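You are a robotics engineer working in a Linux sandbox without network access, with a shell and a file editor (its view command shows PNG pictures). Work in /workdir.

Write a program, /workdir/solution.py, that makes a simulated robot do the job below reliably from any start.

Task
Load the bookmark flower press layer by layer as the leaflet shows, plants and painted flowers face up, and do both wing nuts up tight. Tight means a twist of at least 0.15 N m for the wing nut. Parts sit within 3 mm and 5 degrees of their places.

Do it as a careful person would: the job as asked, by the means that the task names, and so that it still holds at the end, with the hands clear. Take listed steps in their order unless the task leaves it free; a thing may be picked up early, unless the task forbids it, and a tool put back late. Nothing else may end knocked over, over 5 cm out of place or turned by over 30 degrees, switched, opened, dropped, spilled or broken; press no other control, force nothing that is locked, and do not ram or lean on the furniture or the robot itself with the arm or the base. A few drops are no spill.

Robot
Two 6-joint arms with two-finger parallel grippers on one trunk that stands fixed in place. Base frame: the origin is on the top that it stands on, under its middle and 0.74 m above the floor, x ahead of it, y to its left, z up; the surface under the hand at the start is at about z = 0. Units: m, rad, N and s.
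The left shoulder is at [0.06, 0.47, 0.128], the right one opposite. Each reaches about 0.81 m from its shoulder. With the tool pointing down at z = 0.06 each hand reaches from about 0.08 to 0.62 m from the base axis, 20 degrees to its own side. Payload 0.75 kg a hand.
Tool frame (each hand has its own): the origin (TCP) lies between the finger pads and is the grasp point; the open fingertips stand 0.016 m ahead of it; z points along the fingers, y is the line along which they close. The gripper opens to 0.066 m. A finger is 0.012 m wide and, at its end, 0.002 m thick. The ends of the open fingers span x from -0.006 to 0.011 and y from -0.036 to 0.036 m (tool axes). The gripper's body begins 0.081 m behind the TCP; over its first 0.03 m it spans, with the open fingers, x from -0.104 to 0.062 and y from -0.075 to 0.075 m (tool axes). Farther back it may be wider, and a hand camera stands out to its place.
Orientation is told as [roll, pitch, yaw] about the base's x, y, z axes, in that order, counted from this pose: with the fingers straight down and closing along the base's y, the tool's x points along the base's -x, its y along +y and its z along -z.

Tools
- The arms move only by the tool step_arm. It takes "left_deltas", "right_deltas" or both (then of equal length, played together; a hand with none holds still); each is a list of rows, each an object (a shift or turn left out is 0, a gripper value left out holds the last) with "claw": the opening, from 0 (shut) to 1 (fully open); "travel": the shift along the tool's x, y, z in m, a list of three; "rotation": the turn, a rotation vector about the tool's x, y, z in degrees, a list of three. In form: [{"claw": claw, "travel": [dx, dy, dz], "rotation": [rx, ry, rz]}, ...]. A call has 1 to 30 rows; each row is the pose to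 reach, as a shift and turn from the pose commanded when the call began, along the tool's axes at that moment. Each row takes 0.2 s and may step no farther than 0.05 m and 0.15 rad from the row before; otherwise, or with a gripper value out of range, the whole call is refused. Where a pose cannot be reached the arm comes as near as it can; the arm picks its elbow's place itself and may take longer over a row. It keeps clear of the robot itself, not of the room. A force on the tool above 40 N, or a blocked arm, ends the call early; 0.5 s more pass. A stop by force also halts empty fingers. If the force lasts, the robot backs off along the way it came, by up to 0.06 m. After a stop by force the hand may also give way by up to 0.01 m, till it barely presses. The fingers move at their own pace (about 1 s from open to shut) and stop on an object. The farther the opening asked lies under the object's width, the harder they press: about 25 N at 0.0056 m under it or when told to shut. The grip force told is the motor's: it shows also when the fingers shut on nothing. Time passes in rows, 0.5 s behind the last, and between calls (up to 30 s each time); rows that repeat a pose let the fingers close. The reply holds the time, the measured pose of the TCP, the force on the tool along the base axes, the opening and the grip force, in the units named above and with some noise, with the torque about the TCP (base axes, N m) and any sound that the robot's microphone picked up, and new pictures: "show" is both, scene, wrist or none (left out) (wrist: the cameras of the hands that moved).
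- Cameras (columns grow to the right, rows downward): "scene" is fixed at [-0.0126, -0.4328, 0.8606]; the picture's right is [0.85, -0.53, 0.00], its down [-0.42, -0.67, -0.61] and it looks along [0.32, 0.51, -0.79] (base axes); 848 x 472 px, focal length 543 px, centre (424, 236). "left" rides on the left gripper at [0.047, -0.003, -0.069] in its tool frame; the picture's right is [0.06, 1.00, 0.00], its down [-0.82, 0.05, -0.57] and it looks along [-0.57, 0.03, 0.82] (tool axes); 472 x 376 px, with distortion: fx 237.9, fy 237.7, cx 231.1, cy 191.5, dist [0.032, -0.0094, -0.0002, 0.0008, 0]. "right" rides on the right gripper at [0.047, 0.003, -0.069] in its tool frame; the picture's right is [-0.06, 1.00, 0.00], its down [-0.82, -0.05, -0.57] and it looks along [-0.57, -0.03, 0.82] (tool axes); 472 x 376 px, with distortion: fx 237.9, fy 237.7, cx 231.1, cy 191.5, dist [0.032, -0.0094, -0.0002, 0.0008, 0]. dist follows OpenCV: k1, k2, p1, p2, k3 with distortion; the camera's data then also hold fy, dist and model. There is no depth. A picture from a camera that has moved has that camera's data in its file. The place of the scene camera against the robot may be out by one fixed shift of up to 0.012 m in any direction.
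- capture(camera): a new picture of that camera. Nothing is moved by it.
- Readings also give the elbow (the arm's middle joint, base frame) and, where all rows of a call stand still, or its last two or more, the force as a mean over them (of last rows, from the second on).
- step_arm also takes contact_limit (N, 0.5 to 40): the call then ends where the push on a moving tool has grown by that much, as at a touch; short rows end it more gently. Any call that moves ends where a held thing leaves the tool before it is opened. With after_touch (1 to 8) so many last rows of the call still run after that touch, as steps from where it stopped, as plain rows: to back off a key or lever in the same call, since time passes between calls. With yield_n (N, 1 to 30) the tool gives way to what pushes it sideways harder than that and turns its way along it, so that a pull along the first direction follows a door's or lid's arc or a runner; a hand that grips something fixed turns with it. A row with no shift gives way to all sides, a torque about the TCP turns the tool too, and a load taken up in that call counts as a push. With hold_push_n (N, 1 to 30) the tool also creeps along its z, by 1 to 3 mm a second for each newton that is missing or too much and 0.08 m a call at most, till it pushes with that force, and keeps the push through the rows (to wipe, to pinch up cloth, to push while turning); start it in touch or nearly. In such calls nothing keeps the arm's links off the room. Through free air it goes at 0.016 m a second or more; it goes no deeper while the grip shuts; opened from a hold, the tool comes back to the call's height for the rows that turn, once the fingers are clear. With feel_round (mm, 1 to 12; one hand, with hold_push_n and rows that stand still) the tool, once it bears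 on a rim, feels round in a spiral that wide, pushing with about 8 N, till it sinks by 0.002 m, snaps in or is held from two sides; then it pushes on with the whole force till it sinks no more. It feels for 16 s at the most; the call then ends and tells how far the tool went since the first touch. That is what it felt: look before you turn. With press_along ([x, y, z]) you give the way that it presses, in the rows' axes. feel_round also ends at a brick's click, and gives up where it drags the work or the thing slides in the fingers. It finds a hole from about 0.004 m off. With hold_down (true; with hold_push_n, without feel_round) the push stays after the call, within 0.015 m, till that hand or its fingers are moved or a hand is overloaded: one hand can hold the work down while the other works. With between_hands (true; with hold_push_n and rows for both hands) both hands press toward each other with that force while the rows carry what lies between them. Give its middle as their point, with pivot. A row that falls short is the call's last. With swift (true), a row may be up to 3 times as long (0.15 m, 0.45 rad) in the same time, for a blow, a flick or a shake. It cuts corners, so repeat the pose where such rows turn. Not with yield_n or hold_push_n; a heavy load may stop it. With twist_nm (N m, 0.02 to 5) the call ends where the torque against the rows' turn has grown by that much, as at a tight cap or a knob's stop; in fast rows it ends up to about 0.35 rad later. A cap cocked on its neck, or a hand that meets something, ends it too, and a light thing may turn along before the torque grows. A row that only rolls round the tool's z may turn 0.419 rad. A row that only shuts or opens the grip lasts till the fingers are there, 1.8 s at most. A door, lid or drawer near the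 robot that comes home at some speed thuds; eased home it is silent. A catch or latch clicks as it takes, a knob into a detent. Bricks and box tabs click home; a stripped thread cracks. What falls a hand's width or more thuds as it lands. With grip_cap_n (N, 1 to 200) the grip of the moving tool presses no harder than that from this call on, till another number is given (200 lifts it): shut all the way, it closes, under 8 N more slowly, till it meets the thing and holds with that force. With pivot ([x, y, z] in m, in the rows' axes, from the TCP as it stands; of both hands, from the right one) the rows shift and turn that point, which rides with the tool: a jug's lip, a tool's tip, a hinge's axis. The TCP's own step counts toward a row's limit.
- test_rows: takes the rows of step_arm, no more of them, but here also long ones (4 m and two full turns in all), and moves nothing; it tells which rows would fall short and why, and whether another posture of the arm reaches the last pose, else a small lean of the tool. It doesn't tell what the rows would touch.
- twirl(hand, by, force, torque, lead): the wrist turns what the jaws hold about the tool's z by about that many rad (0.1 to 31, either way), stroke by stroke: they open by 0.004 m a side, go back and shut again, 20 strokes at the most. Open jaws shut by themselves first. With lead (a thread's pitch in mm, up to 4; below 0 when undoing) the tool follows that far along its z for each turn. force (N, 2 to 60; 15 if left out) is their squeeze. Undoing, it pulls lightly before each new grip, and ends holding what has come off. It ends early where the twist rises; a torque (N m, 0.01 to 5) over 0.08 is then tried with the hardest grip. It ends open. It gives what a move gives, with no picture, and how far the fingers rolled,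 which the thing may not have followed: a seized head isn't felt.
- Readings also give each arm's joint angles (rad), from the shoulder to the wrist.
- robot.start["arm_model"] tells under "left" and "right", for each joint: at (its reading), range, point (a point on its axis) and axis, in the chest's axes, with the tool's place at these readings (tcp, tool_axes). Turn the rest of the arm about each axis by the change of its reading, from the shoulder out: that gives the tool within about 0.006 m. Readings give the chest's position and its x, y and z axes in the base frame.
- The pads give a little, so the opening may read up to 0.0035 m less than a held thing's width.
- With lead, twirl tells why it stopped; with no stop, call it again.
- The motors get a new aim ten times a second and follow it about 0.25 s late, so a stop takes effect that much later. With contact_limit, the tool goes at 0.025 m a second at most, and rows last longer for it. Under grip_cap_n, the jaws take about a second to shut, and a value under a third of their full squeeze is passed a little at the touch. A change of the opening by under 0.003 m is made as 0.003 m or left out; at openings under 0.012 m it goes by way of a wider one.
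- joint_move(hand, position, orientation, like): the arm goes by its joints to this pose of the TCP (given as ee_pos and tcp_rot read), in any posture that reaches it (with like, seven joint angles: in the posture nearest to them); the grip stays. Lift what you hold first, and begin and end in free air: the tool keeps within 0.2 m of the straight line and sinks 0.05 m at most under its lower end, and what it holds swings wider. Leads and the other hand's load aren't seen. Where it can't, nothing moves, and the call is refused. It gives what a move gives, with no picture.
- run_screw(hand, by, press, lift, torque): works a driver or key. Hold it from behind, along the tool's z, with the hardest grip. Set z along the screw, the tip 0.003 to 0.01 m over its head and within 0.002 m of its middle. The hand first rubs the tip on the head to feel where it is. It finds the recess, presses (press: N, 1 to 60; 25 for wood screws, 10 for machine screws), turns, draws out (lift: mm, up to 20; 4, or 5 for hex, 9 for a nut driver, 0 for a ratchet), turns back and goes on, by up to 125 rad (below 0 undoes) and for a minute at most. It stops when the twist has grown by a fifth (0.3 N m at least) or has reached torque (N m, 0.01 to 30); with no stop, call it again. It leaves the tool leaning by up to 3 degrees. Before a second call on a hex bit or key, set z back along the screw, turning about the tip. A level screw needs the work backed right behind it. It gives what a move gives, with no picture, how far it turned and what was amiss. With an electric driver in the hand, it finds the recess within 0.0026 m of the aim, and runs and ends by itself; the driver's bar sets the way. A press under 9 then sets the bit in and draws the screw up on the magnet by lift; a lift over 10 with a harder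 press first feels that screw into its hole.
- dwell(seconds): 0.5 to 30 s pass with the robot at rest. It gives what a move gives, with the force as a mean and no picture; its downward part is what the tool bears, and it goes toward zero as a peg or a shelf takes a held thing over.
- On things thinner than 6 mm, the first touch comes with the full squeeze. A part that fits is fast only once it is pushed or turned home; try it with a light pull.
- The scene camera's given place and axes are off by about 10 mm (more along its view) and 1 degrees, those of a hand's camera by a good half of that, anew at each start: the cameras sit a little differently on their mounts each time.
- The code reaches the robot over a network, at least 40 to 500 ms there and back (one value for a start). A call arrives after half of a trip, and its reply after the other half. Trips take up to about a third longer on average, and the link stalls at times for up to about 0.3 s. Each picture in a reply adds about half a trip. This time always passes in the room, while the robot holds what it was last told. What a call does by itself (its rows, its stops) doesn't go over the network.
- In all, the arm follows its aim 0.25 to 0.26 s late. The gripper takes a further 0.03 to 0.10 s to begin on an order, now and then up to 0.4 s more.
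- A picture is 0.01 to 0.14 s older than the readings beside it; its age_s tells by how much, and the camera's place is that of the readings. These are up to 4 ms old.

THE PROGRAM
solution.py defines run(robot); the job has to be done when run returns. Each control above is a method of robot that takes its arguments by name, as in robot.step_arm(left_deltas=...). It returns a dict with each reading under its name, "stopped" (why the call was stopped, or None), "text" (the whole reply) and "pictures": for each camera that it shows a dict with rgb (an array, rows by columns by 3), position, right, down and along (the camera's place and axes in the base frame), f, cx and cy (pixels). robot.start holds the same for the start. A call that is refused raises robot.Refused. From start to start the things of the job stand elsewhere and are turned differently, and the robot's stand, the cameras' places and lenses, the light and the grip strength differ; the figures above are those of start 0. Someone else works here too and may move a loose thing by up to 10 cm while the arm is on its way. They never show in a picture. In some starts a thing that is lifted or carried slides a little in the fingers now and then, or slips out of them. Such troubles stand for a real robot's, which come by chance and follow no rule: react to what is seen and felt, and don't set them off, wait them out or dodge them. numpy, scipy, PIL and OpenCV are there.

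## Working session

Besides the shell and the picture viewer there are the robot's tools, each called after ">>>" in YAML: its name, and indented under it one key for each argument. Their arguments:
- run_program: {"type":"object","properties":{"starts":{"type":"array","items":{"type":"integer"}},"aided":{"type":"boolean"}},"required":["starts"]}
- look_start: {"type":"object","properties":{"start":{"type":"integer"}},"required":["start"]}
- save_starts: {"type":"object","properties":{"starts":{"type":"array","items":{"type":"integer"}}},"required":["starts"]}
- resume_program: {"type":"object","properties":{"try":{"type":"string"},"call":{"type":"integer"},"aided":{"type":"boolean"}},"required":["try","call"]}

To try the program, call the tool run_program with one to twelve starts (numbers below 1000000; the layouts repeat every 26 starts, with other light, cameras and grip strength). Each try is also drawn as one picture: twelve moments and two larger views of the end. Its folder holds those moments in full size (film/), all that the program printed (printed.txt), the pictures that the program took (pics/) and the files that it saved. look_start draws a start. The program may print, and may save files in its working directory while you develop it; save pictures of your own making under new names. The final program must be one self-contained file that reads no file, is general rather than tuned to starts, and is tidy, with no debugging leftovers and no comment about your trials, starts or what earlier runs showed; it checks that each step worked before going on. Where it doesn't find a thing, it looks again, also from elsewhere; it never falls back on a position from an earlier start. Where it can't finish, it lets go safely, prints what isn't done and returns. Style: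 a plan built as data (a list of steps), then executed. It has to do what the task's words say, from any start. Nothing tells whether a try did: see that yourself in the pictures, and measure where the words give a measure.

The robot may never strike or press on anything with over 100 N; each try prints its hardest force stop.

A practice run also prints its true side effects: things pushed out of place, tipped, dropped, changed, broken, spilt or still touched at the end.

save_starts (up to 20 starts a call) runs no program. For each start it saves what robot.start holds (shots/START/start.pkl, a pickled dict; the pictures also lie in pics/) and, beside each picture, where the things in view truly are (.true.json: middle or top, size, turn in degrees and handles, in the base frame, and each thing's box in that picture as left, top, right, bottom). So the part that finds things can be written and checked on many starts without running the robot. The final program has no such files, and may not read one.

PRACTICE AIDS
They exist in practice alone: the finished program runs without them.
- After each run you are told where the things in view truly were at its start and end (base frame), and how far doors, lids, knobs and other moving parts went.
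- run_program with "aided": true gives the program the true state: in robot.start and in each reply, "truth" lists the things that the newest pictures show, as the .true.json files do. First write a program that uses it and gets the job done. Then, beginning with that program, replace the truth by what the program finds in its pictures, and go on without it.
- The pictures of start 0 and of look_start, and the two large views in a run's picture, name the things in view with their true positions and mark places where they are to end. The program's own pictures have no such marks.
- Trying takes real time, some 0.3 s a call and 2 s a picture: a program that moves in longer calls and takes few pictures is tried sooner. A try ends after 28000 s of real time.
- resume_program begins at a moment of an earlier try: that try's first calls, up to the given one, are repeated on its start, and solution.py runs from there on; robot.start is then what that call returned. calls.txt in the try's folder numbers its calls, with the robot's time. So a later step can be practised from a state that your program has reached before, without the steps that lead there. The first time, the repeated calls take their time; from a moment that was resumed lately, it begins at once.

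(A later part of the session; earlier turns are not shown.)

```bash
cd /workdir && ls -la . src exp runs tmp | head -120 && wc -l src/*.py dev.py && cat build.sh
```

```text
.:
total 136
drwxr-xr-x  9 agent agent  4096 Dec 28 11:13 .
drwxr-xr-x 22 root  root   4096 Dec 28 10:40 ..
-rwxr-xr-x  1 agent agent    92 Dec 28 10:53 build.sh
-rw-r--r--  1 agent agent  1885 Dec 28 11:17 dev.py
drwxr-xr-x  2 agent agent  4096 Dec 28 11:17 exp
drwxr-xr-x  2 agent agent  4096 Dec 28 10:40 pics
drwxr-xr-x  9 agent agent  4096 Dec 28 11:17 runs
drwxr-xr-x 28 agent agent  4096 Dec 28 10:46 shots
-rw-r--r--  1 agent agent 42196 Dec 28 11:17 solution.py
drwxr-xr-x  2 agent agent  4096 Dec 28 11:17 src
drwxr-xr-x  3 agent agent  4096 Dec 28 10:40 start0
-rw-r--r--  1 agent agent   643 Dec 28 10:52 t1.py
-rw-r--r--  1 agent agent  2754 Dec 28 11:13 t10.py
-rw-r--r--  1 agent agent   914 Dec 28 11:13 t11.py
-rw-r--r--  1 agent agent   819 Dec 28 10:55 t2.py
-rw-r--r--  1 agent agent   604 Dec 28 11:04 t3.py
-rw-r--r--  1 agent agent  1989 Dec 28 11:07 t4.py
-rw-r--r--  1 agent agent  2232 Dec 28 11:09 t5.py
-rw-r--r--  1 agent agent  1454 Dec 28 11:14 t6.py
-rw-r--r--  1 agent agent  1953 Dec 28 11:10 t7.py
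-rw-r--r--  1 agent agent  2788 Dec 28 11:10 t8.py
-rw-r--r--  1 agent agent   680 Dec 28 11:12 t9.py
-rw-r--r--  1 agent agent  1040 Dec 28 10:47 tab.py
drwxr-xr-x  2 agent agent  4096 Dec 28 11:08 tmp

exp:
total 20
drwxr-xr-x 2 agent agent 4096 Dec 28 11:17 .
drwxr-xr-x 9 agent agent 4096 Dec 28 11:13 ..
-rw-r--r-- 1 agent agent 2439 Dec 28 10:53 e2.py
-rw-r--r-- 1 agent agent 1884 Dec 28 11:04 e3.py
-rw-r--r-- 1 agent agent 2616 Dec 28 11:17 e4.py

runs:
total 36
drwxr-xr-x 9 agent agent 4096 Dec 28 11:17 .
drwxr-xr-x 9 agent agent 4096 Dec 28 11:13 ..
drwxr-xr-x 3 agent agent 4096 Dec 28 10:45 002_start1
drwxr-xr-x 4 agent agent 4096 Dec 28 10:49 004_start0
drwxr-xr-x 4 agent agent 4096 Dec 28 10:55 005_start1
drwxr-xr-x 4 agent agent 4096 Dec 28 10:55 005_start3
drwxr-xr-x 4 agent agent 4096 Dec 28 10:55 005_start4
drwxr-xr-x 4 agent agent 4096 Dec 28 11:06 006_start3
drwxr-xr-x 5 agent agent 4096 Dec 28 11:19 007_start3

src:
total 64
drwxr-xr-x 2 agent agent  4096 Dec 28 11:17 .
drwxr-xr-x 9 agent agent  4096 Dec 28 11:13 ..
-rw-r--r-- 1 agent agent  4638 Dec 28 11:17 a_geom.py
-rw-r--r-- 1 agent agent  4660 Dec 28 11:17 b_view.py
-rw-r--r-- 1 agent agent  5996 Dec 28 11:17 c_grid.py
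-rw-r--r-- 1 agent agent  9072 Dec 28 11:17 d_edges.py
-rw-r--r-- 1 agent agent 13768 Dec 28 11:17 h_arm.py
-rw-r--r-- 1 agent agent  1446 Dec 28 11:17 w_debug.py

tmp:
total 31060
drwxr-xr-x 2 agent agent     4096 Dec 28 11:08 .
drwxr-xr-x 9 agent agent     4096 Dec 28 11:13 ..
-rw-r--r-- 1 agent agent  1549808 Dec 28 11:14 a.png
-rw-r--r-- 1 agent agent  4006090 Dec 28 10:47 m0.png
-rw-r--r-- 1 agent agent  4003596 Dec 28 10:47 m12.png
-rw-r--r-- 1 agent agent  3990882 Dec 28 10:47 m18.png
-rw-r--r-- 1 agent agent  1297831 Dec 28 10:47 m24.png
-rw-r--r-- 1 agent agent  4135337 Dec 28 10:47 m6.png
-rw-r--r-- 1 agent agent 12792143 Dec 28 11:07 mount.pkl
-rw-r--r-- 1 agent agent     1129 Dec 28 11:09 mount2.pkl
  138 src/a_geom.py
   99 src/b_view.py
  118 src/c_grid.py
  171 src/d_edges.py
  281 src/h_arm.py
   32 src/w_debug.py
   30 dev.py
  869 total
#!/bin/bash
cat /workdir/src/[a-w]_*.py ${1:-/workdir/src/z_main.py} > /workdir/solution.py
```

```bash
cd /workdir && cat src/a_geom.py src/b_view.py src/c_grid.py
```

```text
import itertools
import os
import pickle

import cv2
import numpy as np
from scipy import ndimage
from scipy.spatial.transform import Rotation


# ---------------------------------------------------------------- geometry

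TOOL_DOWN = np.diag([-1.0, 1.0, -1.0])


def unit(v):
    v = np.asarray(v, float)
    return v / np.maximum(np.linalg.norm(v, axis=-1, keepdims=True), 1e-12)


def turn(vector):
    return Rotation.from_rotvec(vector).as_matrix()


def turn_of(matrix):
    return Rotation.from_matrix(matrix[:3, :3]).as_rotvec()


def frame(rotation=None, origin=(0.0, 0.0, 0.0)):
    pose = np.eye(4)
    if rotation is not None:
        pose[:3, :3] = rotation
    pose[:3, 3] = origin
    return pose


def flat_frame(x, y, z, yaw):
    return frame(turn([0.0, 0.0, yaw]), (x, y, z))


def shifted(pose, shift):
    return frame(pose[:3, :3], pose[:3, 3] + shift)


def inverse(pose):
    return frame(pose[:3, :3].T, -pose[:3, :3].T @ pose[:3, 3])


def apply(pose, points):
    return np.asarray(points, float) @ pose[:3, :3].T + pose[:3, 3]


def nudged(pose, change):
    """The pose shifted by change[:3] and turned about its own origin by change[3:], in the outer axes."""
    return frame(turn(change[3:]) @ pose[:3, :3], pose[:3, 3] + change[:3])


def difference(pose, other):
    """The change that nudges other into pose."""
    return np.r_[pose[:3, 3] - other[:3, 3], turn_of(pose[:3, :3] @ other[:3, :3].T)]


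def yaw_of(pose):
    return float(np.arctan2(pose[1, 0], pose[0, 0]))


def wrap(angle, period=2 * np.pi):
    return (angle + period / 2) % period - period / 2


def angle_between(a, b):
    return float(np.arccos(np.clip(unit(a) @ unit(b), -1.0, 1.0)))


def robust_fit(residuals, state, update, steps, scales, prior=None):
    """Gauss-Newton with a Cauchy loss; gives the state and its covariance.

    residuals(state) are the errors, update(state, change) moves the state, steps are small
    changes for the derivatives, scales are the loss widths of the successive rounds and
    prior(state) gives further errors, which are not made robust.
    """
    size = len(steps)
    normal = np.eye(size)
    for scale in scales:
        nearby = [update(state, change) for change in np.diag(steps)]
        error = residuals(state)
        slope = np.stack([residuals(s) - error for s in nearby], 1) / steps
        weight = 1.0 / (1.0 + (error / scale) ** 2)
        normal = slope.T @ (slope * weight[:, None]) + 1e-9 * np.eye(size)
        pull = slope.T @ (weight * error)
        if prior is not None:
            error = prior(state)
            slope = np.stack([prior(s) - error for s in nearby], 1) / steps
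            normal += slope.T @ slope
            pull += slope.T @ error
        state = update(state, -np.linalg.solve(normal, pull))
    return state, np.linalg.inv(normal)


POSE_STEPS = np.array([1e-5, 1e-5, 1e-5, 1e-4, 1e-4, 1e-4])


class Chain:
    """Kinematics of one arm, in the base frame."""

    JOINTS = [0, 1, 3, 4, 5, 6]

    def __init__(self, model, chest):
        self.home = np.array(model['at'])[self.JOINTS]
        self.limits = np.array(model['range'])[self.JOINTS]
        self.points = apply(chest, np.array(model['point'])[self.JOINTS])
        self.axes = unit(np.array(model['axis'])[self.JOINTS]) @ chest[:3, :3].T
        axes = Rotation.from_matrix(np.array(model['tool_axes']).T).as_matrix()
        self.tool = chest @ frame(axes, model['tcp'])

    def forward(self, joints, with_slope=False):
        moved, lines = np.eye(4), []
        for point, axis, rotation in zip(self.points, self.axes, turn(self.axes * (joints - self.home)[:, None])):
            lines.append((apply(moved, point), moved[:3, :3] @ axis))
            moved = moved @ frame(rotation, point - rotation @ point)
        pose = moved @ self.tool
        if not with_slope:
            return pose
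        points, axes = np.array(lines).transpose(1, 0, 2)
        return pose, np.hstack([np.cross(axes, pose[:3, 3] - points), axes]).T

    def solve(self, target, joints):
        """The joints for a tool pose, searched from the given ones; None where there are none."""
        joints = np.array(joints, float)
        for _ in range(60):
            pose, slope = self.forward(joints, True)
            error = difference(target, pose)
            if np.abs(error).max() < 2e-6:
                return joints
            change = slope.T @ np.linalg.solve(slope @ slope.T + 1e-6 * np.eye(6), error)
            joints += change * min(1.0, 0.35 / np.abs(change).max())
            joints[:5] = np.clip(joints[:5], self.limits[:5, 0], self.limits[:5, 1])
        return None


# ---------------------------------------------------------------- pictures

class View:
    """One picture with its lens; pose is the camera's frame (right, down, along) on the mat."""

    def __init__(self, picture):
        self.rgb = np.asarray(picture['rgb'])[..., :3].astype(np.float32)
        self.height, self.width = self.rgb.shape[:2]
        self.focal = np.array([picture['f'], picture.get('fy', picture['f'])], float)
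        self.centre = np.array([picture['cx'], picture['cy']], float) - 0.5
        self.dist = np.array(picture.get('dist', np.zeros(5)), float)
        axes = np.array([picture['right'], picture['down'], picture['along']], float).T
        self.told = frame(Rotation.from_matrix(axes).as_matrix(), picture['position'])
        self.pose = self.told
        self.hidden = np.zeros((self.height, self.width), np.uint8)

    def _distort(self, xy):
        k1, k2, p1, p2, k3 = self.dist
        x, y = xy[..., 0], xy[..., 1]
        r2 = np.minimum(x * x + y * y, 2.5)
        gain = 1 + r2 * (k1 + r2 * (k2 + r2 * k3))
        return np.stack([x * gain + 2 * p1 * x * y + p2 * (r2 + 2 * x * x),
                         y * gain + p1 * (r2 + 2 * y * y) + 2 * p2 * x * y], -1)

    def pixels(self, points):
        """Where points given in the camera's frame show."""
        points = np.asarray(points, float)
        return self._distort(points[..., :2] / np.maximum(points[..., 2:], 1e-3)) * self.focal + self.centre

    def project(self, points):
        return self.pixels(apply(inverse(self.pose), points))

    def rays(self, pixels):
        """Directions in the camera's frame, with a depth of one."""
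        seen = (np.asarray(pixels, float) - self.centre) / self.focal
        xy = seen.copy()
        for _ in range(5):
            xy += seen - self._distort(xy)
        return np.concatenate([xy, np.ones_like(xy[..., :1])], -1)

    def on_level(self, pixels, z):
        rays = self.rays(pixels) @ self.pose[:3, :3].T
        return self.pose[:3, 3] + rays * (z - self.pose[2, 3]) / np.minimum(rays[..., 2:], -1e-3)

    def inside(self, pixels, margin=2):
        return ((pixels >= margin) & (pixels <= [self.width - 1 - margin, self.height - 1 - margin])).all(-1)

    def clear(self, pixels):
        """Which pixels lie in the picture and are not hidden."""
        at = np.clip(np.round(pixels), 0, [self.width - 1, self.height - 1]).astype(int)
        return self.inside(pixels) & (self.hidden[at[..., 1], at[..., 0]] == 0)

    def hide(self, outline, margin=3):
        corners = np.round(np.clip(outline, -3000, 3000)).astype(np.int32)
        cv2.fillPoly(self.hidden, [corners], 1)
        cv2.polylines(self.hidden, [corners], True, 1, 2 * margin)


def sample(image, pixels):
    """Bilinear reading of an image at pixel places of any shape."""
    where = [pixels[..., 1], pixels[..., 0]]
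    if image.ndim == 2:
        return ndimage.map_coordinates(image, where, output=np.float32, order=1, mode='nearest')
    return np.stack([sample(image[..., k], pixels) for k in range(image.shape[2])], -1)


def blueness(rgb):
    return (rgb[..., 2] - rgb[..., 0]) / (rgb[..., 2] + rgb[..., 0] + 20.0)


def is_mat(rgb):
    return (blueness(rgb) > 0.2) & (rgb[..., 2] > 1.1 * rgb[..., 1]) & (rgb[..., 1] > 1.15 * rgb[..., 0])


def is_table(rgb):
    return (rgb[..., 1] > 1.07 * rgb[..., 0]) & (rgb[..., 1] > 1.0 * rgb[..., 2]) & (rgb[..., 2] > 0.75 * rgb[..., 1])


def line_points(view):
    """Points on the mat's thin pale lines, with the direction across the line at each."""
    image = view.rgb[..., 0] + 0.5 * view.rgb[..., 1]
    dx, dy, dxx, dxy, dyy = (ndimage.gaussian_filter(image, 1.2, order=order)
                             for order in ((0, 1), (1, 0), (0, 2), (1, 1), (2, 0)))
    bend = (dxx + dyy) / 2 - np.hypot((dxx - dyy) / 2, dxy)
    rows, cols = np.nonzero(bend < -1.3)
    at = rows, cols
    angle = 0.5 * np.arctan2(2 * dxy[at], dxx[at] - dyy[at]) + np.pi / 2
    across = np.stack([np.cos(angle), np.sin(angle)], 1)
    offset = -(dx[at] * across[:, 0] + dy[at] * across[:, 1]) / bend[at]
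    points = np.stack([cols, rows], 1) + offset[:, None] * across
    keep = (np.abs(offset) < 0.55) & view.inside(points, 4) & (dxx[at] + dyy[at] - bend[at] > 0.4 * bend[at])
    points, across = points[keep], across[keep]
    soft = cv2.GaussianBlur(view.rgb, (0, 0), 0.8)
    one, two = sample(soft, points + 4 * across), sample(soft, points - 4 * across)
    keep = (np.minimum(blueness(one), blueness(two)) > 0.17) & (np.minimum(one[:, 2], two[:, 2]) > 35)
    keep &= np.abs(one[:, 2] - two[:, 2]) < 0.12 * (one[:, 2] + two[:, 2])
    return points[keep], across[keep]


# ---------------------------------------------------------------- the mat's grid as a ruler

MAT_TOP = 0.008
MAT_HALF = np.array([0.16, 0.39])
GRID = 0.0497
GRID_LINES = (1e-3 * np.array([-148.36, -98.83, -49.32, 0.22, 49.15, 98.74, 147.4]),
              1e-3 * np.array([-348.0, -299.03, -249.02, -198.92, -149.14, -99.19, -49.65, 0.35,
                               49.58, 99.13, 149.1, 198.87, 248.96, 298.27, 348.29]))


def nearest_line(axis, value):
    level = np.empty_like(value)
    for k, lines in enumerate(GRID_LINES):
        level[axis == k] = lines[np.abs(value[axis == k, None] - lines).argmin(1)]
    return level


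class Grid:
    """The grid lines seen in one picture; they give the camera's pose over the mat."""

    def __init__(self, view):
        self.view = view
        self.focal = float(view.focal[0])
        points, across = line_points(view)
        shown = view.clear(points)
        points, across = points[shown], across[shown]
        self.rays = view.rays(points)
        self.planes = unit(np.cross(self.rays, view.rays(points + across[:, ::-1] * [1, -1])))

    def spots(self, pose, chosen=slice(None)):
        rays = self.rays[chosen] @ pose[:3, :3].T
        return pose[:2, 3] + rays[:, :2] * (MAT_TOP - pose[2, 3]) / np.minimum(rays[:, 2:], -1e-3)

    def families(self, pose):
        """For each point the axis across its line, and how far the line is from running square to it."""
        skew = (self.planes @ pose[:3, :3].T)[:, [1, 0]]
        axis = np.abs(skew).argmin(1)
        return axis, skew[np.arange(len(axis)), axis]

    def errors(self, pose, chosen, axis, level):
        """Distances in pixels from the points to their lines."""
        planes = np.zeros((len(axis), 3))
        planes[np.arange(len(axis)), axis] = pose[2, 3] - MAT_TOP
        planes[:, 2] = level - pose[axis, 3]
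        planes = planes @ pose[:3, :3]
        return self.focal * (planes * self.rays[chosen]).sum(1) / np.linalg.norm(planes[:, :2], axis=1)

    def match(self, pose, reach):
        axis, skew = self.families(pose)
        spots = self.spots(pose)
        value = spots[np.arange(len(axis)), axis]
        level = nearest_line(axis, value)
        error = self.errors(pose, slice(None), axis, level)
        near = np.linalg.norm(spots - pose[:2, 3], axis=1) < 3.2 * pose[2, 3]
        chosen = near & (np.abs(skew) < 0.1) & (np.abs(error) < reach) & (np.abs(value - level) < 0.012)
        return chosen, axis[chosen], level[chosen]

    def rough(self, guess):
        """Turns the guess till the lines run square, then slides it till they fall on the grid."""
        def lean(pose, change):
            return nudged(pose, np.r_[0, 0, 0, change])

        pose, _ = robust_fit(lambda p: self.families(p)[1] / 0.05, guess, lean, POSE_STEPS[3:],
                             [2, 2, 1, 1, 0.5, 0.5, 0.3], lambda p: difference(p, guess)[3:] / 0.05)
        axis, skew = self.families(pose)
        height = pose[2, 3] - MAT_TOP
        reach = (self.spots(pose) - pose[:2, 3]) / height
        good = (np.abs(skew) < 0.04) & (np.linalg.norm(reach, axis=1) < 2.0)
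        heights = height + np.linspace(-0.025, 0.025, 101)
        waves = np.array([np.exp(2j * np.pi / GRID * np.outer(heights, reach[good & (axis == k), k])).sum(1)
                          for k in (0, 1)])
        best = (np.abs(waves).sum(0) * (1 - 30 * (heights - height) ** 2)).argmax()
        place = -np.angle(waves[:, best]) * GRID / (2 * np.pi)
        place = guess[:2, 3] + wrap(place - guess[:2, 3], GRID)
        return frame(pose[:3, :3], (*place, MAT_TOP + heights[best]))

    def refine(self, pose, guess, spread):
        """The pose that fits best, its covariance and the number of points that bear it out."""
        cover = np.diag(spread ** 2)
        for reach in (8.0, 4.0, 2.0, 1.0):
            chosen, axis, level = self.match(pose, reach)
            pose, cover = robust_fit(lambda p: self.errors(p, chosen, axis, level) / 2.0, pose, nudged, POSE_STEPS,
                                     [reach / 6] * 2, lambda p: difference(p, guess) / spread)
        return pose, cover, int(self.match(pose, 0.7)[0].sum())

    def locate(self, guess, spread):
        if len(self.rays) < 60:
            return guess, np.diag(spread ** 2), 0
        fits = [self.refine(first, guess, spread) for first in (guess, self.rough(guess))]
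        return max(fits, key=lambda fit: fit[2] * np.exp(-0.003 * np.sum((difference(fit[0], guess) / spread) ** 2)))

    def first_fix(self, told):
        """The camera's pose over the mat from a rough pose over the table; the mat's rim tells which lines show."""
        if len(self.rays) < 200:
            return None
        level = (self.planes @ told[:3, :3].T)
        heading = np.angle(np.exp(4j * np.arctan2(level[:, 1], level[:, 0])).sum()) / 4
        square = flat_frame(0, 0, 0, -heading) @ told
        pose = self.rough(shifted(square, np.r_[-np.median(self.spots(square), 0), 0]))
        view = self.view
        pixels = np.stack(np.meshgrid(np.arange(4, view.width, 5), np.arange(4, view.height, 5)), -1).reshape(-1, 2)
        pixels = pixels[view.clear(pixels)]
        view.pose = pose
        spots = view.on_level(pixels, MAT_TOP)[:, :2]
        colours = sample(view.rgb, pixels)
        near = np.linalg.norm(spots - pose[:2, 3], axis=1) < 0.6
        mat, table = spots[near & is_mat(colours)], spots[near & is_table(colours)]
        shifts = GRID * np.array(list(itertools.product(range(-5, 6), range(-9, 10))))
        scores = np.array([(np.abs(mat + shift) < MAT_HALF).all(1).sum()
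                           - (np.abs(table + shift) < MAT_HALF).all(1).sum() for shift in shifts])
        best, second = np.argsort(-scores)[:2]
        if scores[best] - scores[second] < 20:
            return None
        pose = shifted(pose, np.r_[shifts[best], 0])
        pose, _, count = self.refine(pose, pose, np.array([0.01] * 3 + [0.03] * 3))
        return pose if count > 200 else None
```

```bash
cd /workdir && cat src/d_edges.py src/h_arm.py src/w_debug.py
```

```text
# ---------------------------------------------------------------- fitting outlines

def normals_in(view, pose, points, along, outward):
    """Pixels of outline points (pose: the thing in the camera's frame) and the outward normals there."""
    pixels = view.pixels(apply(pose, points))
    tangent = unit(view.pixels(apply(pose, points + 1e-4 * along)) - pixels)
    normals = tangent[:, ::-1] * [1, -1]
    side = ((view.pixels(apply(pose, points + 1e-4 * outward)) - pixels) * normals).sum(1)
    return pixels, normals * np.where(side < 0, -1, 1)[:, None]


def find_edges(image, pixels, normals, reach, inner=None):
    """The sharpest edge along each normal, and its steepness.

    In a grey image only rises count. inner(colours) weighs the edges by what lies just inside them.
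    """
    offsets = np.arange(-reach - 3.0, reach + 3.01, 0.5)
    profile = sample(image, pixels[:, None] + offsets[None, :, None] * normals[:, None])
    rise = 2 * ndimage.gaussian_filter1d(profile, 1.2, axis=1, order=1)
    if image.ndim == 3:
        rise = np.linalg.norm(rise, axis=2) / np.sqrt(3)
    peaks = (rise[:, 5:-5] >= rise[:, 4:-6]) & (rise[:, 5:-5] >= rise[:, 6:-4])
    worth = peaks * rise[:, 5:-5] * (1 - 0.5 * (offsets[5:-5] / (reach + 1)) ** 2)
    if inner is not None:
        worth = worth * inner(profile[:, :-10])
    rows, best = np.arange(len(worth)), worth.argmax(1) + 5
    before, peak, after = rise[rows, best - 1], rise[rows, best], rise[rows, best + 1]
    between = np.clip((after - before) / np.maximum(2 * (2 * peak - before - after), 1e-6), -0.5, 0.5)
    return pixels + (offsets[best] + 0.5 * between)[:, None] * normals, worth.max(1)


def finger_outline(gap, side):
    """The corners of one finger's outline as its camera sees it, in the tool's frame."""
    corners = np.array([[0.01395, 0.01558, -0.014], [0.0083, 0.001, 0.016], [0.0083, 0.0, 0.016],
                        [-0.0019, 0.0, 0.016], [-0.01593, 0.00393, -0.024]])
    corners[:, 1] = (corners[:, 1] + gap / 2) * side
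    return corners


def finger_edges(gap, side):
    corners = finger_outline(gap, side)
    points, along, outward = [], [], []
    for start, count, out in ((0, 14, (1, 0, 0)), (2, 10, (0, -side, 0)), (3, 16, (0, -side, 0))):
        run = corners[start + 1] - corners[start]
        points.append(corners[start] + np.outer(np.linspace(0.15, 0.85, count), run))
        along.append(np.tile(unit(run), (count, 1)))
        outward.append(np.tile(out, (count, 1)))
    return [np.vstack(part).astype(float) for part in (points, along, outward)]


def hide_fingers(view, mount, gap):
    for side in (-1, 1):
        corners = finger_outline(gap, side)
        top = corners[1] + np.outer(np.linspace(2.4, 0, 8), corners[0] - corners[1])
        bottom = corners[3] + np.outer(np.linspace(0, 2.4, 8), corners[4] - corners[3])
        pixels = view.pixels(apply(inverse(mount), np.vstack([top, corners[2], bottom])))
        view.hide(np.vstack([pixels, [view.centre + [side * 900, 900]]]))


def fit_mount(shots, told):
    """The camera's true frame in the tool's, from (view, finger gap) pairs; its covariance; the share that fits."""
    spread = np.array([0.008, 0.008, 0.012, 0.012, 0.012, 0.012])
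    models = [(view, finger_edges(gap, side)) for view, gap in shots for side in (-1, 1)]

    def fitted(mount, found, width):
        def errors(pose):
            return np.concatenate([((view.pixels(apply(inverse(pose), model[0])) - spots) * normals).sum(1)[good]
                                   for (view, model), (spots, normals, good) in zip(models, found)])
        mount, cover = robust_fit(errors, mount, nudged, POSE_STEPS, width, lambda p: difference(p, told) / spread)
        return mount, cover, errors(mount)

    found = []
    shifts = np.stack(np.meshgrid(np.arange(-70, 71, 2), np.arange(-70, 71, 2)), -1).reshape(-1, 1, 2)
    for view, model in models:
        pixels, normals = normals_in(view, inverse(told), *model)
        light = np.clip(cv2.GaussianBlur(view.rgb.max(2), (0, 0), 1.0), 45, 85)
        score = (sample(light, pixels + shifts + 3 * normals) - sample(light, pixels + shifts - 3 * normals)).sum(1)
        found.append((pixels + shifts[score.argmax()], normals, np.ones(len(pixels), bool)))
    mount, cover, error = fitted(told, found, [50, 20, 8, 4])
    for reach in (6, 4, 2, 2):
        found = []
        for view, model in models:
            pixels, normals = normals_in(view, inverse(mount), *model)
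            light = view.rgb.max(2)
            spots, rise = find_edges(np.minimum(light, 95) if reach > 2 else light, pixels, normals, reach)
            found.append((spots, normals, (rise > 6) & view.inside(spots)))
        mount, cover, error = fitted(mount, found, [reach / 4] * 2)
    return mount, cover, float((np.abs(error) < 0.8).sum()) / (40 * len(models))


class Slab:
    """A flat part with two holes. Its frame: the middle of the top face, x along it, z up."""

    def __init__(self, length, width, height, holes=True):
        self.half = np.array([length, width]) / 2
        self.height = height
        self.holes = np.array([[-HOLE_SPAN / 2, 0, 0], [HOLE_SPAN / 2, 0, 0]])
        self.drilled = holes

    def corners(self):
        return np.array([[x * self.half[0], y * self.half[1], z] for z in (0, -self.height)
                         for x, y in ((-1, -1), (1, -1), (1, 1), (-1, 1))])

    def face(self):
        x, y = np.meshgrid(np.linspace(-0.92, 0.92, 36), np.linspace(-0.85, 0.85, 9))
        return np.stack([x.ravel() * self.half[0], y.ravel() * self.half[1], 0 * x.ravel()], 1)

    def edges(self, eye):
        """Outline points seen from eye: places, directions along and outward, and how sharply each is defined."""
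        parts = []
        for axis, count in ((0, 16), (1, 44)):
            for sign in (-1, 1):
                along, outward = np.eye(3)[1 - axis], sign * np.eye(3)[axis]
                wall = self.height * (sign * eye[axis] - self.half[axis]) / (eye @ eye)
                points = np.outer(np.linspace(-1, 1, count) * (self.half[1 - axis] - 0.004), along)
                points += outward * self.half[axis] - [0, 0, self.height / 2 if 0 < wall < 0.012 else 0]
                parts.append((points, np.tile(along, (count, 1)), np.tile(outward, (count, 1)),
                              np.full(count, 1.0 if wall < 0.001 else 0.4)))
        angle = np.linspace(0, 2 * np.pi, 20, endpoint=False)
        ring = np.stack([np.cos(angle), np.sin(angle), 0 * angle], 1)
        for hole in self.holes if self.drilled else ():
            parts.append((hole + HOLE_RADIUS * ring, ring[:, [1, 0, 2]] * [-1, 1, 0], -ring, np.ones(20)))
        return [np.concatenate(part) for part in zip(*parts)]


HOLE_SPAN = 0.166
HOLE_RADIUS = 0.0038
STRIP = Slab(0.19, 0.054, 0.004)
BOARD = Slab(0.2, 0.058, 0.012)
BASE = Slab(0.2, 0.058, 0.012, holes=False)


def slab_edges(view, slab, pose, reach):
    """The outline points that show, where their edges are found, the normals, and weights (0: no edge)."""
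    seen = inverse(view.pose) @ pose
    face = view.pixels(apply(seen, slab.face()))
    points, along, outward, weight = slab.edges(inverse(seen)[:3, 3])
    pixels, normals = normals_in(view, seen, points, along, outward)
    shown = view.clear(pixels + 2 * normals) & view.clear(pixels - 2 * normals) & (apply(seen, points)[:, 2] > 0.02)
    if view.clear(face).sum() < 12 or shown.sum() < 12:
        return points[:0], pixels[:0], normals[:0], weight[:0]
    colour = np.median(sample(view.rgb, face[view.clear(face)]), 0)

    def like_top(colours):
        tint = np.linalg.norm(unit(colours + 10) - unit(colour + 10), axis=-1)
        shade = np.minimum(colours.sum(-1) / colour.sum(), 0.85) / 0.85
        return np.exp(-(tint / 0.12) ** 2) * shade ** 3

    spots, rise = find_edges(view.rgb, pixels[shown], normals[shown], reach, like_top)
    return points[shown], spots, normals[shown], weight[shown] * np.clip(rise / 12, 0, 1) * (rise > 3)


def fit_slab(views, slab, guess, spread, reaches=(10, 6, 3, 2, 1.5)):
    """The pose of a flat part, the share of its visible outline that fits, and the covariance."""
    pose, cover, error, shown = guess, np.diag(np.square(spread)), np.zeros(0), 0
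    for reach in reaches:
        found = [slab_edges(view, slab, pose, reach) for view in views]
        weights = np.concatenate([part[3] for part in found])
        shown = len(weights)
        if np.count_nonzero(weights) < 12:
            return pose, 0.0, cover

        def errors(state):
            return weights * np.concatenate([((view.project(apply(state, points)) - spots) * normals).sum(1)
                                             for view, (points, spots, normals, _) in zip(views, found)])
        pose, cover = robust_fit(errors, pose, nudged, POSE_STEPS, [reach / 3, reach / 4],
                                 lambda p: difference(p, guess) / spread)
        error = errors(pose)[weights > 0] / np.sqrt(weights[weights > 0])
    return pose, float((np.abs(error) < 0.8).sum()) / max(shown, 40), cover


# ---------------------------------------------------------------- the arms

class Trouble(Exception):
    """A step did not work out; the message says how."""


FULL_GAP = 0.066
TIP = 0.016


def tool_at(origin, heading, lean=0.0):
    """A tool pose with the fingers down and its camera looking toward heading; lean tips the fingers that way."""
    return frame(turn([0, 0, heading]) @ turn([0, -lean, 0]) @ TOOL_DOWN, origin)


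class Arm:
    """One arm, moved in the mat's frame.

    Every picture of the grid refines a filter over the arm's place against the mat, the offsets of its
    joints and the seat of its camera, so that the readings give the true pose between pictures.
    """

    DRAG = np.array([0.003, 0.012, 0.005, 0.002, 0.003, 0.004])
    SCATTER = np.array([0.001, 0.002, 0.0015, 0.0025, 0.003, 0.002])
    SAG = np.array([0.0, -0.017, -0.007, 0.0, 0.0, 0.0])

    def __init__(self, rig, hand):
        start = rig.robot.start
        self.rig, self.hand = rig, hand
        self.side = 1 if hand == 'left' else -1
        self.chain = Chain(start['arm_model'][hand], frame(np.array(start['chest axes']).T, start['chest position']))
        self.place = np.eye(4)
        self.offsets = np.zeros(6)
        self.mount = None
        self.cover = None
        self.sag = self.SAG.copy()
        self.read(start)
        self.aim = self.joints + self.sag
        self.looked_from = self.joints

    def read(self, reply):
        self.told = frame(Rotation.from_euler('xyz', reply[self.hand + '_tcp_rot']).as_matrix() @ TOOL_DOWN,
                          reply[self.hand + '_ee_pos'])
        rough = np.array(reply[self.hand + '_joint angles'])[Chain.JOINTS]
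        fine = self.chain.solve(self.told, rough)
        self.joints = fine if fine is not None and np.abs(fine - rough).max() < 0.012 else rough
        self.gap = reply[self.hand + '_finger_gap']
        self.force = np.array(reply[self.hand + '_contact_force'])

    def pose_at(self, joints):
        return self.place @ self.chain.forward(joints + self.offsets)

    @property
    def pose(self):
        return self.pose_at(self.joints)

    def joints_for(self, target, near=None):
        """The readings at which the tool truly is at target; None where it can't be."""
        local = inverse(self.place) @ target
        if near is None:
            out = local[:2, 3] - self.chain.points[0, :2]
            swing = np.arctan2(out[1], out[0]) * self.chain.axes[0, 2]
            near = np.array([swing, 0.2, 1.5, 0.0, 1.4, 0.0])
        joints = self.chain.solve(local, near + self.offsets)
        return None if joints is None else joints - self.offsets

    def slack(self, target):
        """How far (rad) the joints stay from their ends and from a stretched elbow at target."""
        joints = self.joints_for(target)
        if joints is None:
            return -1.0
        joints[5] = wrap(joints[5])
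        room = np.minimum(joints - self.chain.limits[:, 0], self.chain.limits[:, 1] - joints)
        return float(min(room.min(), joints[2] - 0.35, joints[4] - 0.25, 1.9 - abs(joints[3])))

    # ------------------------------------------------------------ seeing

    def picture(self, reply=None):
        if reply is None:
            reply = self.rig.call('capture', camera=self.hand)
        return View(reply['pictures'][self.hand])

    def calibrate(self, view):
        """Seats the camera by the fingertips and the arm by the mat; tells whether both were made out."""
        mount, mount_cover, share = fit_mount([(view, self.gap)], inverse(self.told) @ view.told)
        if share < 0.7:
            return False
        hide_fingers(view, mount, self.gap)
        camera = Grid(view).first_fix(self.told @ mount)
        if camera is None:
            return False
        place = camera @ inverse(self.told @ mount)
        self.mount = mount
        self.place = flat_frame(0, 0, 0, yaw_of(place))
        self.place[:2, 3] = camera[:2, 3] - (self.place @ self.told @ mount)[:2, 3]
        self.cover = np.diag(np.square([0.03, 0.03, 0.002, 0.005, 0.005, 0.06,
                                        0.025, 0.015, 0.015, 0.035, 0.03, 0.05] + [0.0] * 6))
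        self.cover[12:, 12:] = mount_cover
        self._absorb(camera, np.diag(np.square([0.002] * 3 + [0.005] * 3)))
        return True

    def _changed(self, change):
        return nudged(self.place, change[:6]), self.offsets + change[6:12], nudged(self.mount, change[12:])

    def _camera(self):
        """Where the filter puts the camera, and how that depends on the filter's state."""
        camera = self.pose @ self.mount
        columns = []
        for change in 1e-5 * np.eye(18):
            place, offsets, mount = self._changed(change)
            columns.append(difference(place @ self.chain.forward(self.joints + offsets) @ mount, camera) / 1e-5)
        return camera, np.array(columns).T

    def _absorb(self, seen, noise):
        cover = self.cover
        change = np.zeros(18)
        for _ in range(3):
            camera, slope = self._camera()
            gain = cover @ slope.T @ np.linalg.inv(slope @ cover @ slope.T + noise)
            step = gain @ (difference(seen, camera) + slope @ change) - change
            self.place, self.offsets, self.mount = self._changed(step)
            change += step
        self.cover = (np.eye(18) - gain @ slope) @ cover

    def look(self, reply=None):
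        """A new picture, with the camera's true pose."""
        view = self.picture(reply)
        hide_fingers(view, self.mount, self.gap)
        drift = 0.0004 + 0.001 * min(np.abs(self.joints - self.looked_from).max(), 1.0)
        self.looked_from = self.joints
        self.cover[6:12, 6:12] += drift ** 2 * np.eye(6)
        guess, slope = self._camera()
        doubt = slope @ self.cover @ slope.T
        seen, cover, count = Grid(view).locate(guess, 2 * np.sqrt(np.diag(doubt)) + ([0.003] * 3 + [0.012] * 3))
        noise = 0.5 * cover + np.diag(np.square([0.0001] * 3 + [0.0005] * 3))
        surprise = difference(seen, guess)
        odd = surprise @ np.linalg.solve(doubt + noise, surprise)
        view.on_grid = count >= 150 and np.linalg.norm(surprise[:3]) < 0.022
        if view.on_grid:
            if odd > 30:
                self.cover[6:12, 6:12] += drift ** 2 * min(odd / 6, 100) * np.eye(6)
            self._absorb(seen, noise)
        view.pose = self.pose @ self.mount
        view.tool = self.pose
        trace('look', self.hand, 'n', count, 'surprise', surprise * 1e3, 'odd %.0f' % odd, 'tool', view.tool[:3, 3] * 1e3, view=view)
        return view

    # ------------------------------------------------------------ moving

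    def send(self, aims, claw=None, show=False, **options):
        """Plays rows of joint aims; raises Trouble where the arm is stopped or falls short."""
        reply = None
        for first in range(0, len(aims), 30):
            origin = inverse(self.chain.forward(self.aim))
            rows = []
            for aim in aims[first:first + 30]:
                step = origin @ self.chain.forward(aim)
                rows.append({'travel': step[:3, 3].tolist(), 'rotation': np.degrees(turn_of(step)).tolist()})
                if claw is not None:
                    rows[-1]['claw'] = float(np.clip(claw / FULL_GAP, 0.0, 1.0))
            last = first + 30 >= len(aims)
            reply = self.rig.call('step_arm', show='wrist' if show and last else 'none',
                                  **{self.hand + '_deltas': rows}, **options)
            self.aim = np.array(aims[first:first + 30][-1])
            short = [key for key in reply if 'out of reach' in key]
            if reply['stopped'] or short:
                self.aim = self.joints + self.sag
                raise Trouble(f"the {self.hand} arm stopped: {reply['stopped'] or reply[short[0]]}")
        return reply

    def path(self, targets, pace):
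        """Readings along straight lines through the targets, a row apart."""
        joints, pose, rows = self.joints, self.pose, []
        for target in targets:
            goal = self.joints_for(target)
            if goal is not None:
                goal[5] = wrap(goal[5])
            if goal is None or abs(goal[5]) > self.chain.limits[5, 1] - 0.02:
                raise Trouble(f'the {self.hand} arm cannot reach {np.round(target[:3, 3], 3)}')
            swept = [self.pose_at(joints + (goal - joints) * k / 8) for k in range(9)]
            turned = max(np.linalg.norm(difference(a, b)[3:]) for a, b in zip(swept, swept[1:])) * 8
            count = int(np.ceil(max(np.linalg.norm(target[:3, 3] - pose[:3, 3]) / pace, turned / 0.115, 1)))
            for share in np.arange(1, count + 1) / count:
                between = joints + (goal - joints) * share
                on_line = frame(self.pose_at(between)[:3, :3], pose[:3, 3] + (target - pose)[:3, 3] * share)
                exact = self.joints_for(on_line, between)
                rows.append(between if exact is None else exact)
            joints, pose = goal, target
        return rows

    def follow(self, rows, hold=1, **options):
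        """Leads the joints through these readings, with their friction made up for."""
        before, aims = self.joints, []
        reached, lead = before, np.clip(self.aim - before - self.sag, -self.DRAG, self.DRAG)
        way = np.zeros(6)
        for joints in rows:
            moving = np.abs(joints - reached) > 0.5 * self.SCATTER
            way = np.where(moving, np.sign(joints - reached), way)
            lead = np.where(moving, way * self.DRAG, lead)
            reached = np.where(moving, joints, reached)
            aims.append(reached + self.sag + lead)
        reply = self.send(aims + aims[-1:] * hold, **options)
        slid = (self.joints - before) * way > 2 * self.SCATTER
        self.sag += 0.4 * slid * np.clip(self.aim - self.joints - lead - self.sag, -0.01, 0.01)
        return reply

    def go(self, *targets, pace=0.035, **options):
        return self.follow(self.path(targets, pace), **options)

    def go_and_look(self, *targets, **options):
        return self.look(self.go(*targets, show=True, hold=2, **options))

    def grip(self, gap, **options):
        return self.send([self.aim] * 3, claw=gap, **options)

    def misfit(self, joints, target, points, limits):
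        """The errors of points riding with the tool, and of its lean, each over its limit."""
        pose = self.pose_at(joints)
        errors = (apply(pose, points) - apply(target, points)) / [limits[0], limits[0], limits[1]]
        return errors, difference(pose, target)[3:] / limits[2]

    def settle(self, target, points=((0, 0, TIP),), limits=(0.0006, 0.0015, 0.03), tries=14):
        """Nudges the sticky joints till the points are within the limits (sideways, in height, lean)."""
        boost, asked = np.zeros(6), np.zeros(6)
        for attempt in range(tries + 1):
            errors, lean = self.misfit(self.joints, target, points, limits)
            worst = max(np.linalg.norm(errors[:, :2], axis=1).max(), np.abs(errors[:, 2]).max(), np.abs(lean).max())
            if worst <= 1.0 or attempt == tries:
                trace('settle', attempt, 'worst %.2f' % worst)
                return worst <= 1.0
            error = np.r_[errors.ravel(), lean]
            slope = np.array([np.concatenate(self.misfit(self.joints + step, target, points, limits), None) - error
                              for step in 1e-5 * np.eye(6)]).T / 1e-5
            best, change = np.inf, None
            for chosen in map(np.array, itertools.product((False, True), repeat=6)):
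                if chosen.any():
                    step = np.linalg.lstsq(slope[:, chosen], -error, rcond=None)[0]
                    cost = np.sum((error + slope[:, chosen] @ step) ** 2)
                    cost += np.sum((slope * self.SCATTER)[:, chosen] ** 2)
                    if cost < best:
                        best, change = cost, np.zeros(6)
                        change[chosen] = step
            way, before = np.sign(change), self.joints
            boost = np.where(way == asked, boost, 0.0)
            aim = np.where(way == 0, self.aim, before + change + self.sag + way * (self.DRAG + boost))
            self.send([(self.aim + aim) / 2, aim])
            moved = (self.joints - before) * way
            boost = np.where(moved < 0.4 * np.abs(change), boost + 0.8 * self.SCATTER + 0.3 * np.abs(change), 0.0)
            asked = way
            slid = moved > self.SCATTER
            self.sag += 0.3 * slid * np.clip(self.aim - self.joints - way * self.DRAG - self.sag, -0.01, 0.01)

    def reset_to(self, told):
        """Goes by the joints to a pose as the readings give it, after which the aim is known exactly."""
        angles = Rotation.from_matrix(told[:3, :3] @ TOOL_DOWN).as_euler('xyz')
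        like = np.insert(self.chain.solve(told, self.joints), 2, 0.0)
        self.rig.call('joint_move', hand=self.hand, position=told[:3, 3].tolist(), orientation=angles.tolist(),
                      like=like.tolist())
        aim = self.chain.solve(told, self.joints)
        self.aim = self.joints + self.sag if aim is None else aim


class Rig:
    """The robot with both its arms."""

    def __init__(self, robot):
        self.robot = robot
        self.arms = {hand: Arm(self, hand) for hand in ('left', 'right')}

    def call(self, control, **arguments):
        try:
            reply = getattr(self.robot, control)(**arguments)
        except self.robot.Refused as refusal:
            raise Trouble(f'{control} was refused: {refusal}') from refusal
        for arm in self.arms.values():
            if arm.hand + '_ee_pos' in reply:
                arm.read(reply)
        record(control, arguments, reply)
        return reply


DEBUG = {'calls': 0, 'log': None, 'views': 0, 'time': 0}


def trace(*words, view=None):
    if DEBUG.get('offline'):
        return
    if DEBUG['log'] is None:
        DEBUG['log'] = open('trace.txt', 'w', buffering=1)
        os.makedirs('views', exist_ok=True)
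    text = ' '.join(np.array2string(w, precision=1 if np.abs(w).max() > 0.9 else 3, suppress_small=True, max_line_width=300)
                    if isinstance(w, np.ndarray) and w.size else str(w) for w in words)
    if view is not None:
        DEBUG['views'] += 1
        view.number = DEBUG['views']
        state = dict(view.__dict__, rgb=view.rgb.astype(np.uint8), hidden=np.packbits(view.hidden))
        pickle.dump(state, open('views/%03d.pkl' % DEBUG['views'], 'wb'))
        text = 'v%d ' % DEBUG['views'] + text
    DEBUG['log'].write('c%d t%.0f %s\n' % (DEBUG['calls'], DEBUG['time'], text))


def record(control, arguments, reply):
    DEBUG['calls'] += 1
    DEBUG['time'] = reply.get('time', 0)
    if 'truth' in reply:
        DEBUG['truth'] = reply['truth']
    plain = ('_ee_pos', '_tcp_rot', '_contact_force', '_torque', '_finger_gap', '_grip_force', '_joint angles', '_elbow',
             'chest ', 'time:', 'joints allow', 'pictures', '_mean force', 'truth')
    extra = [line for line in reply['text'].split('\n') if line and not any(p in line[:30] for p in plain)]
    if extra or reply['stopped']:
        trace('NOTE', control, reply['stopped'], extra)
```

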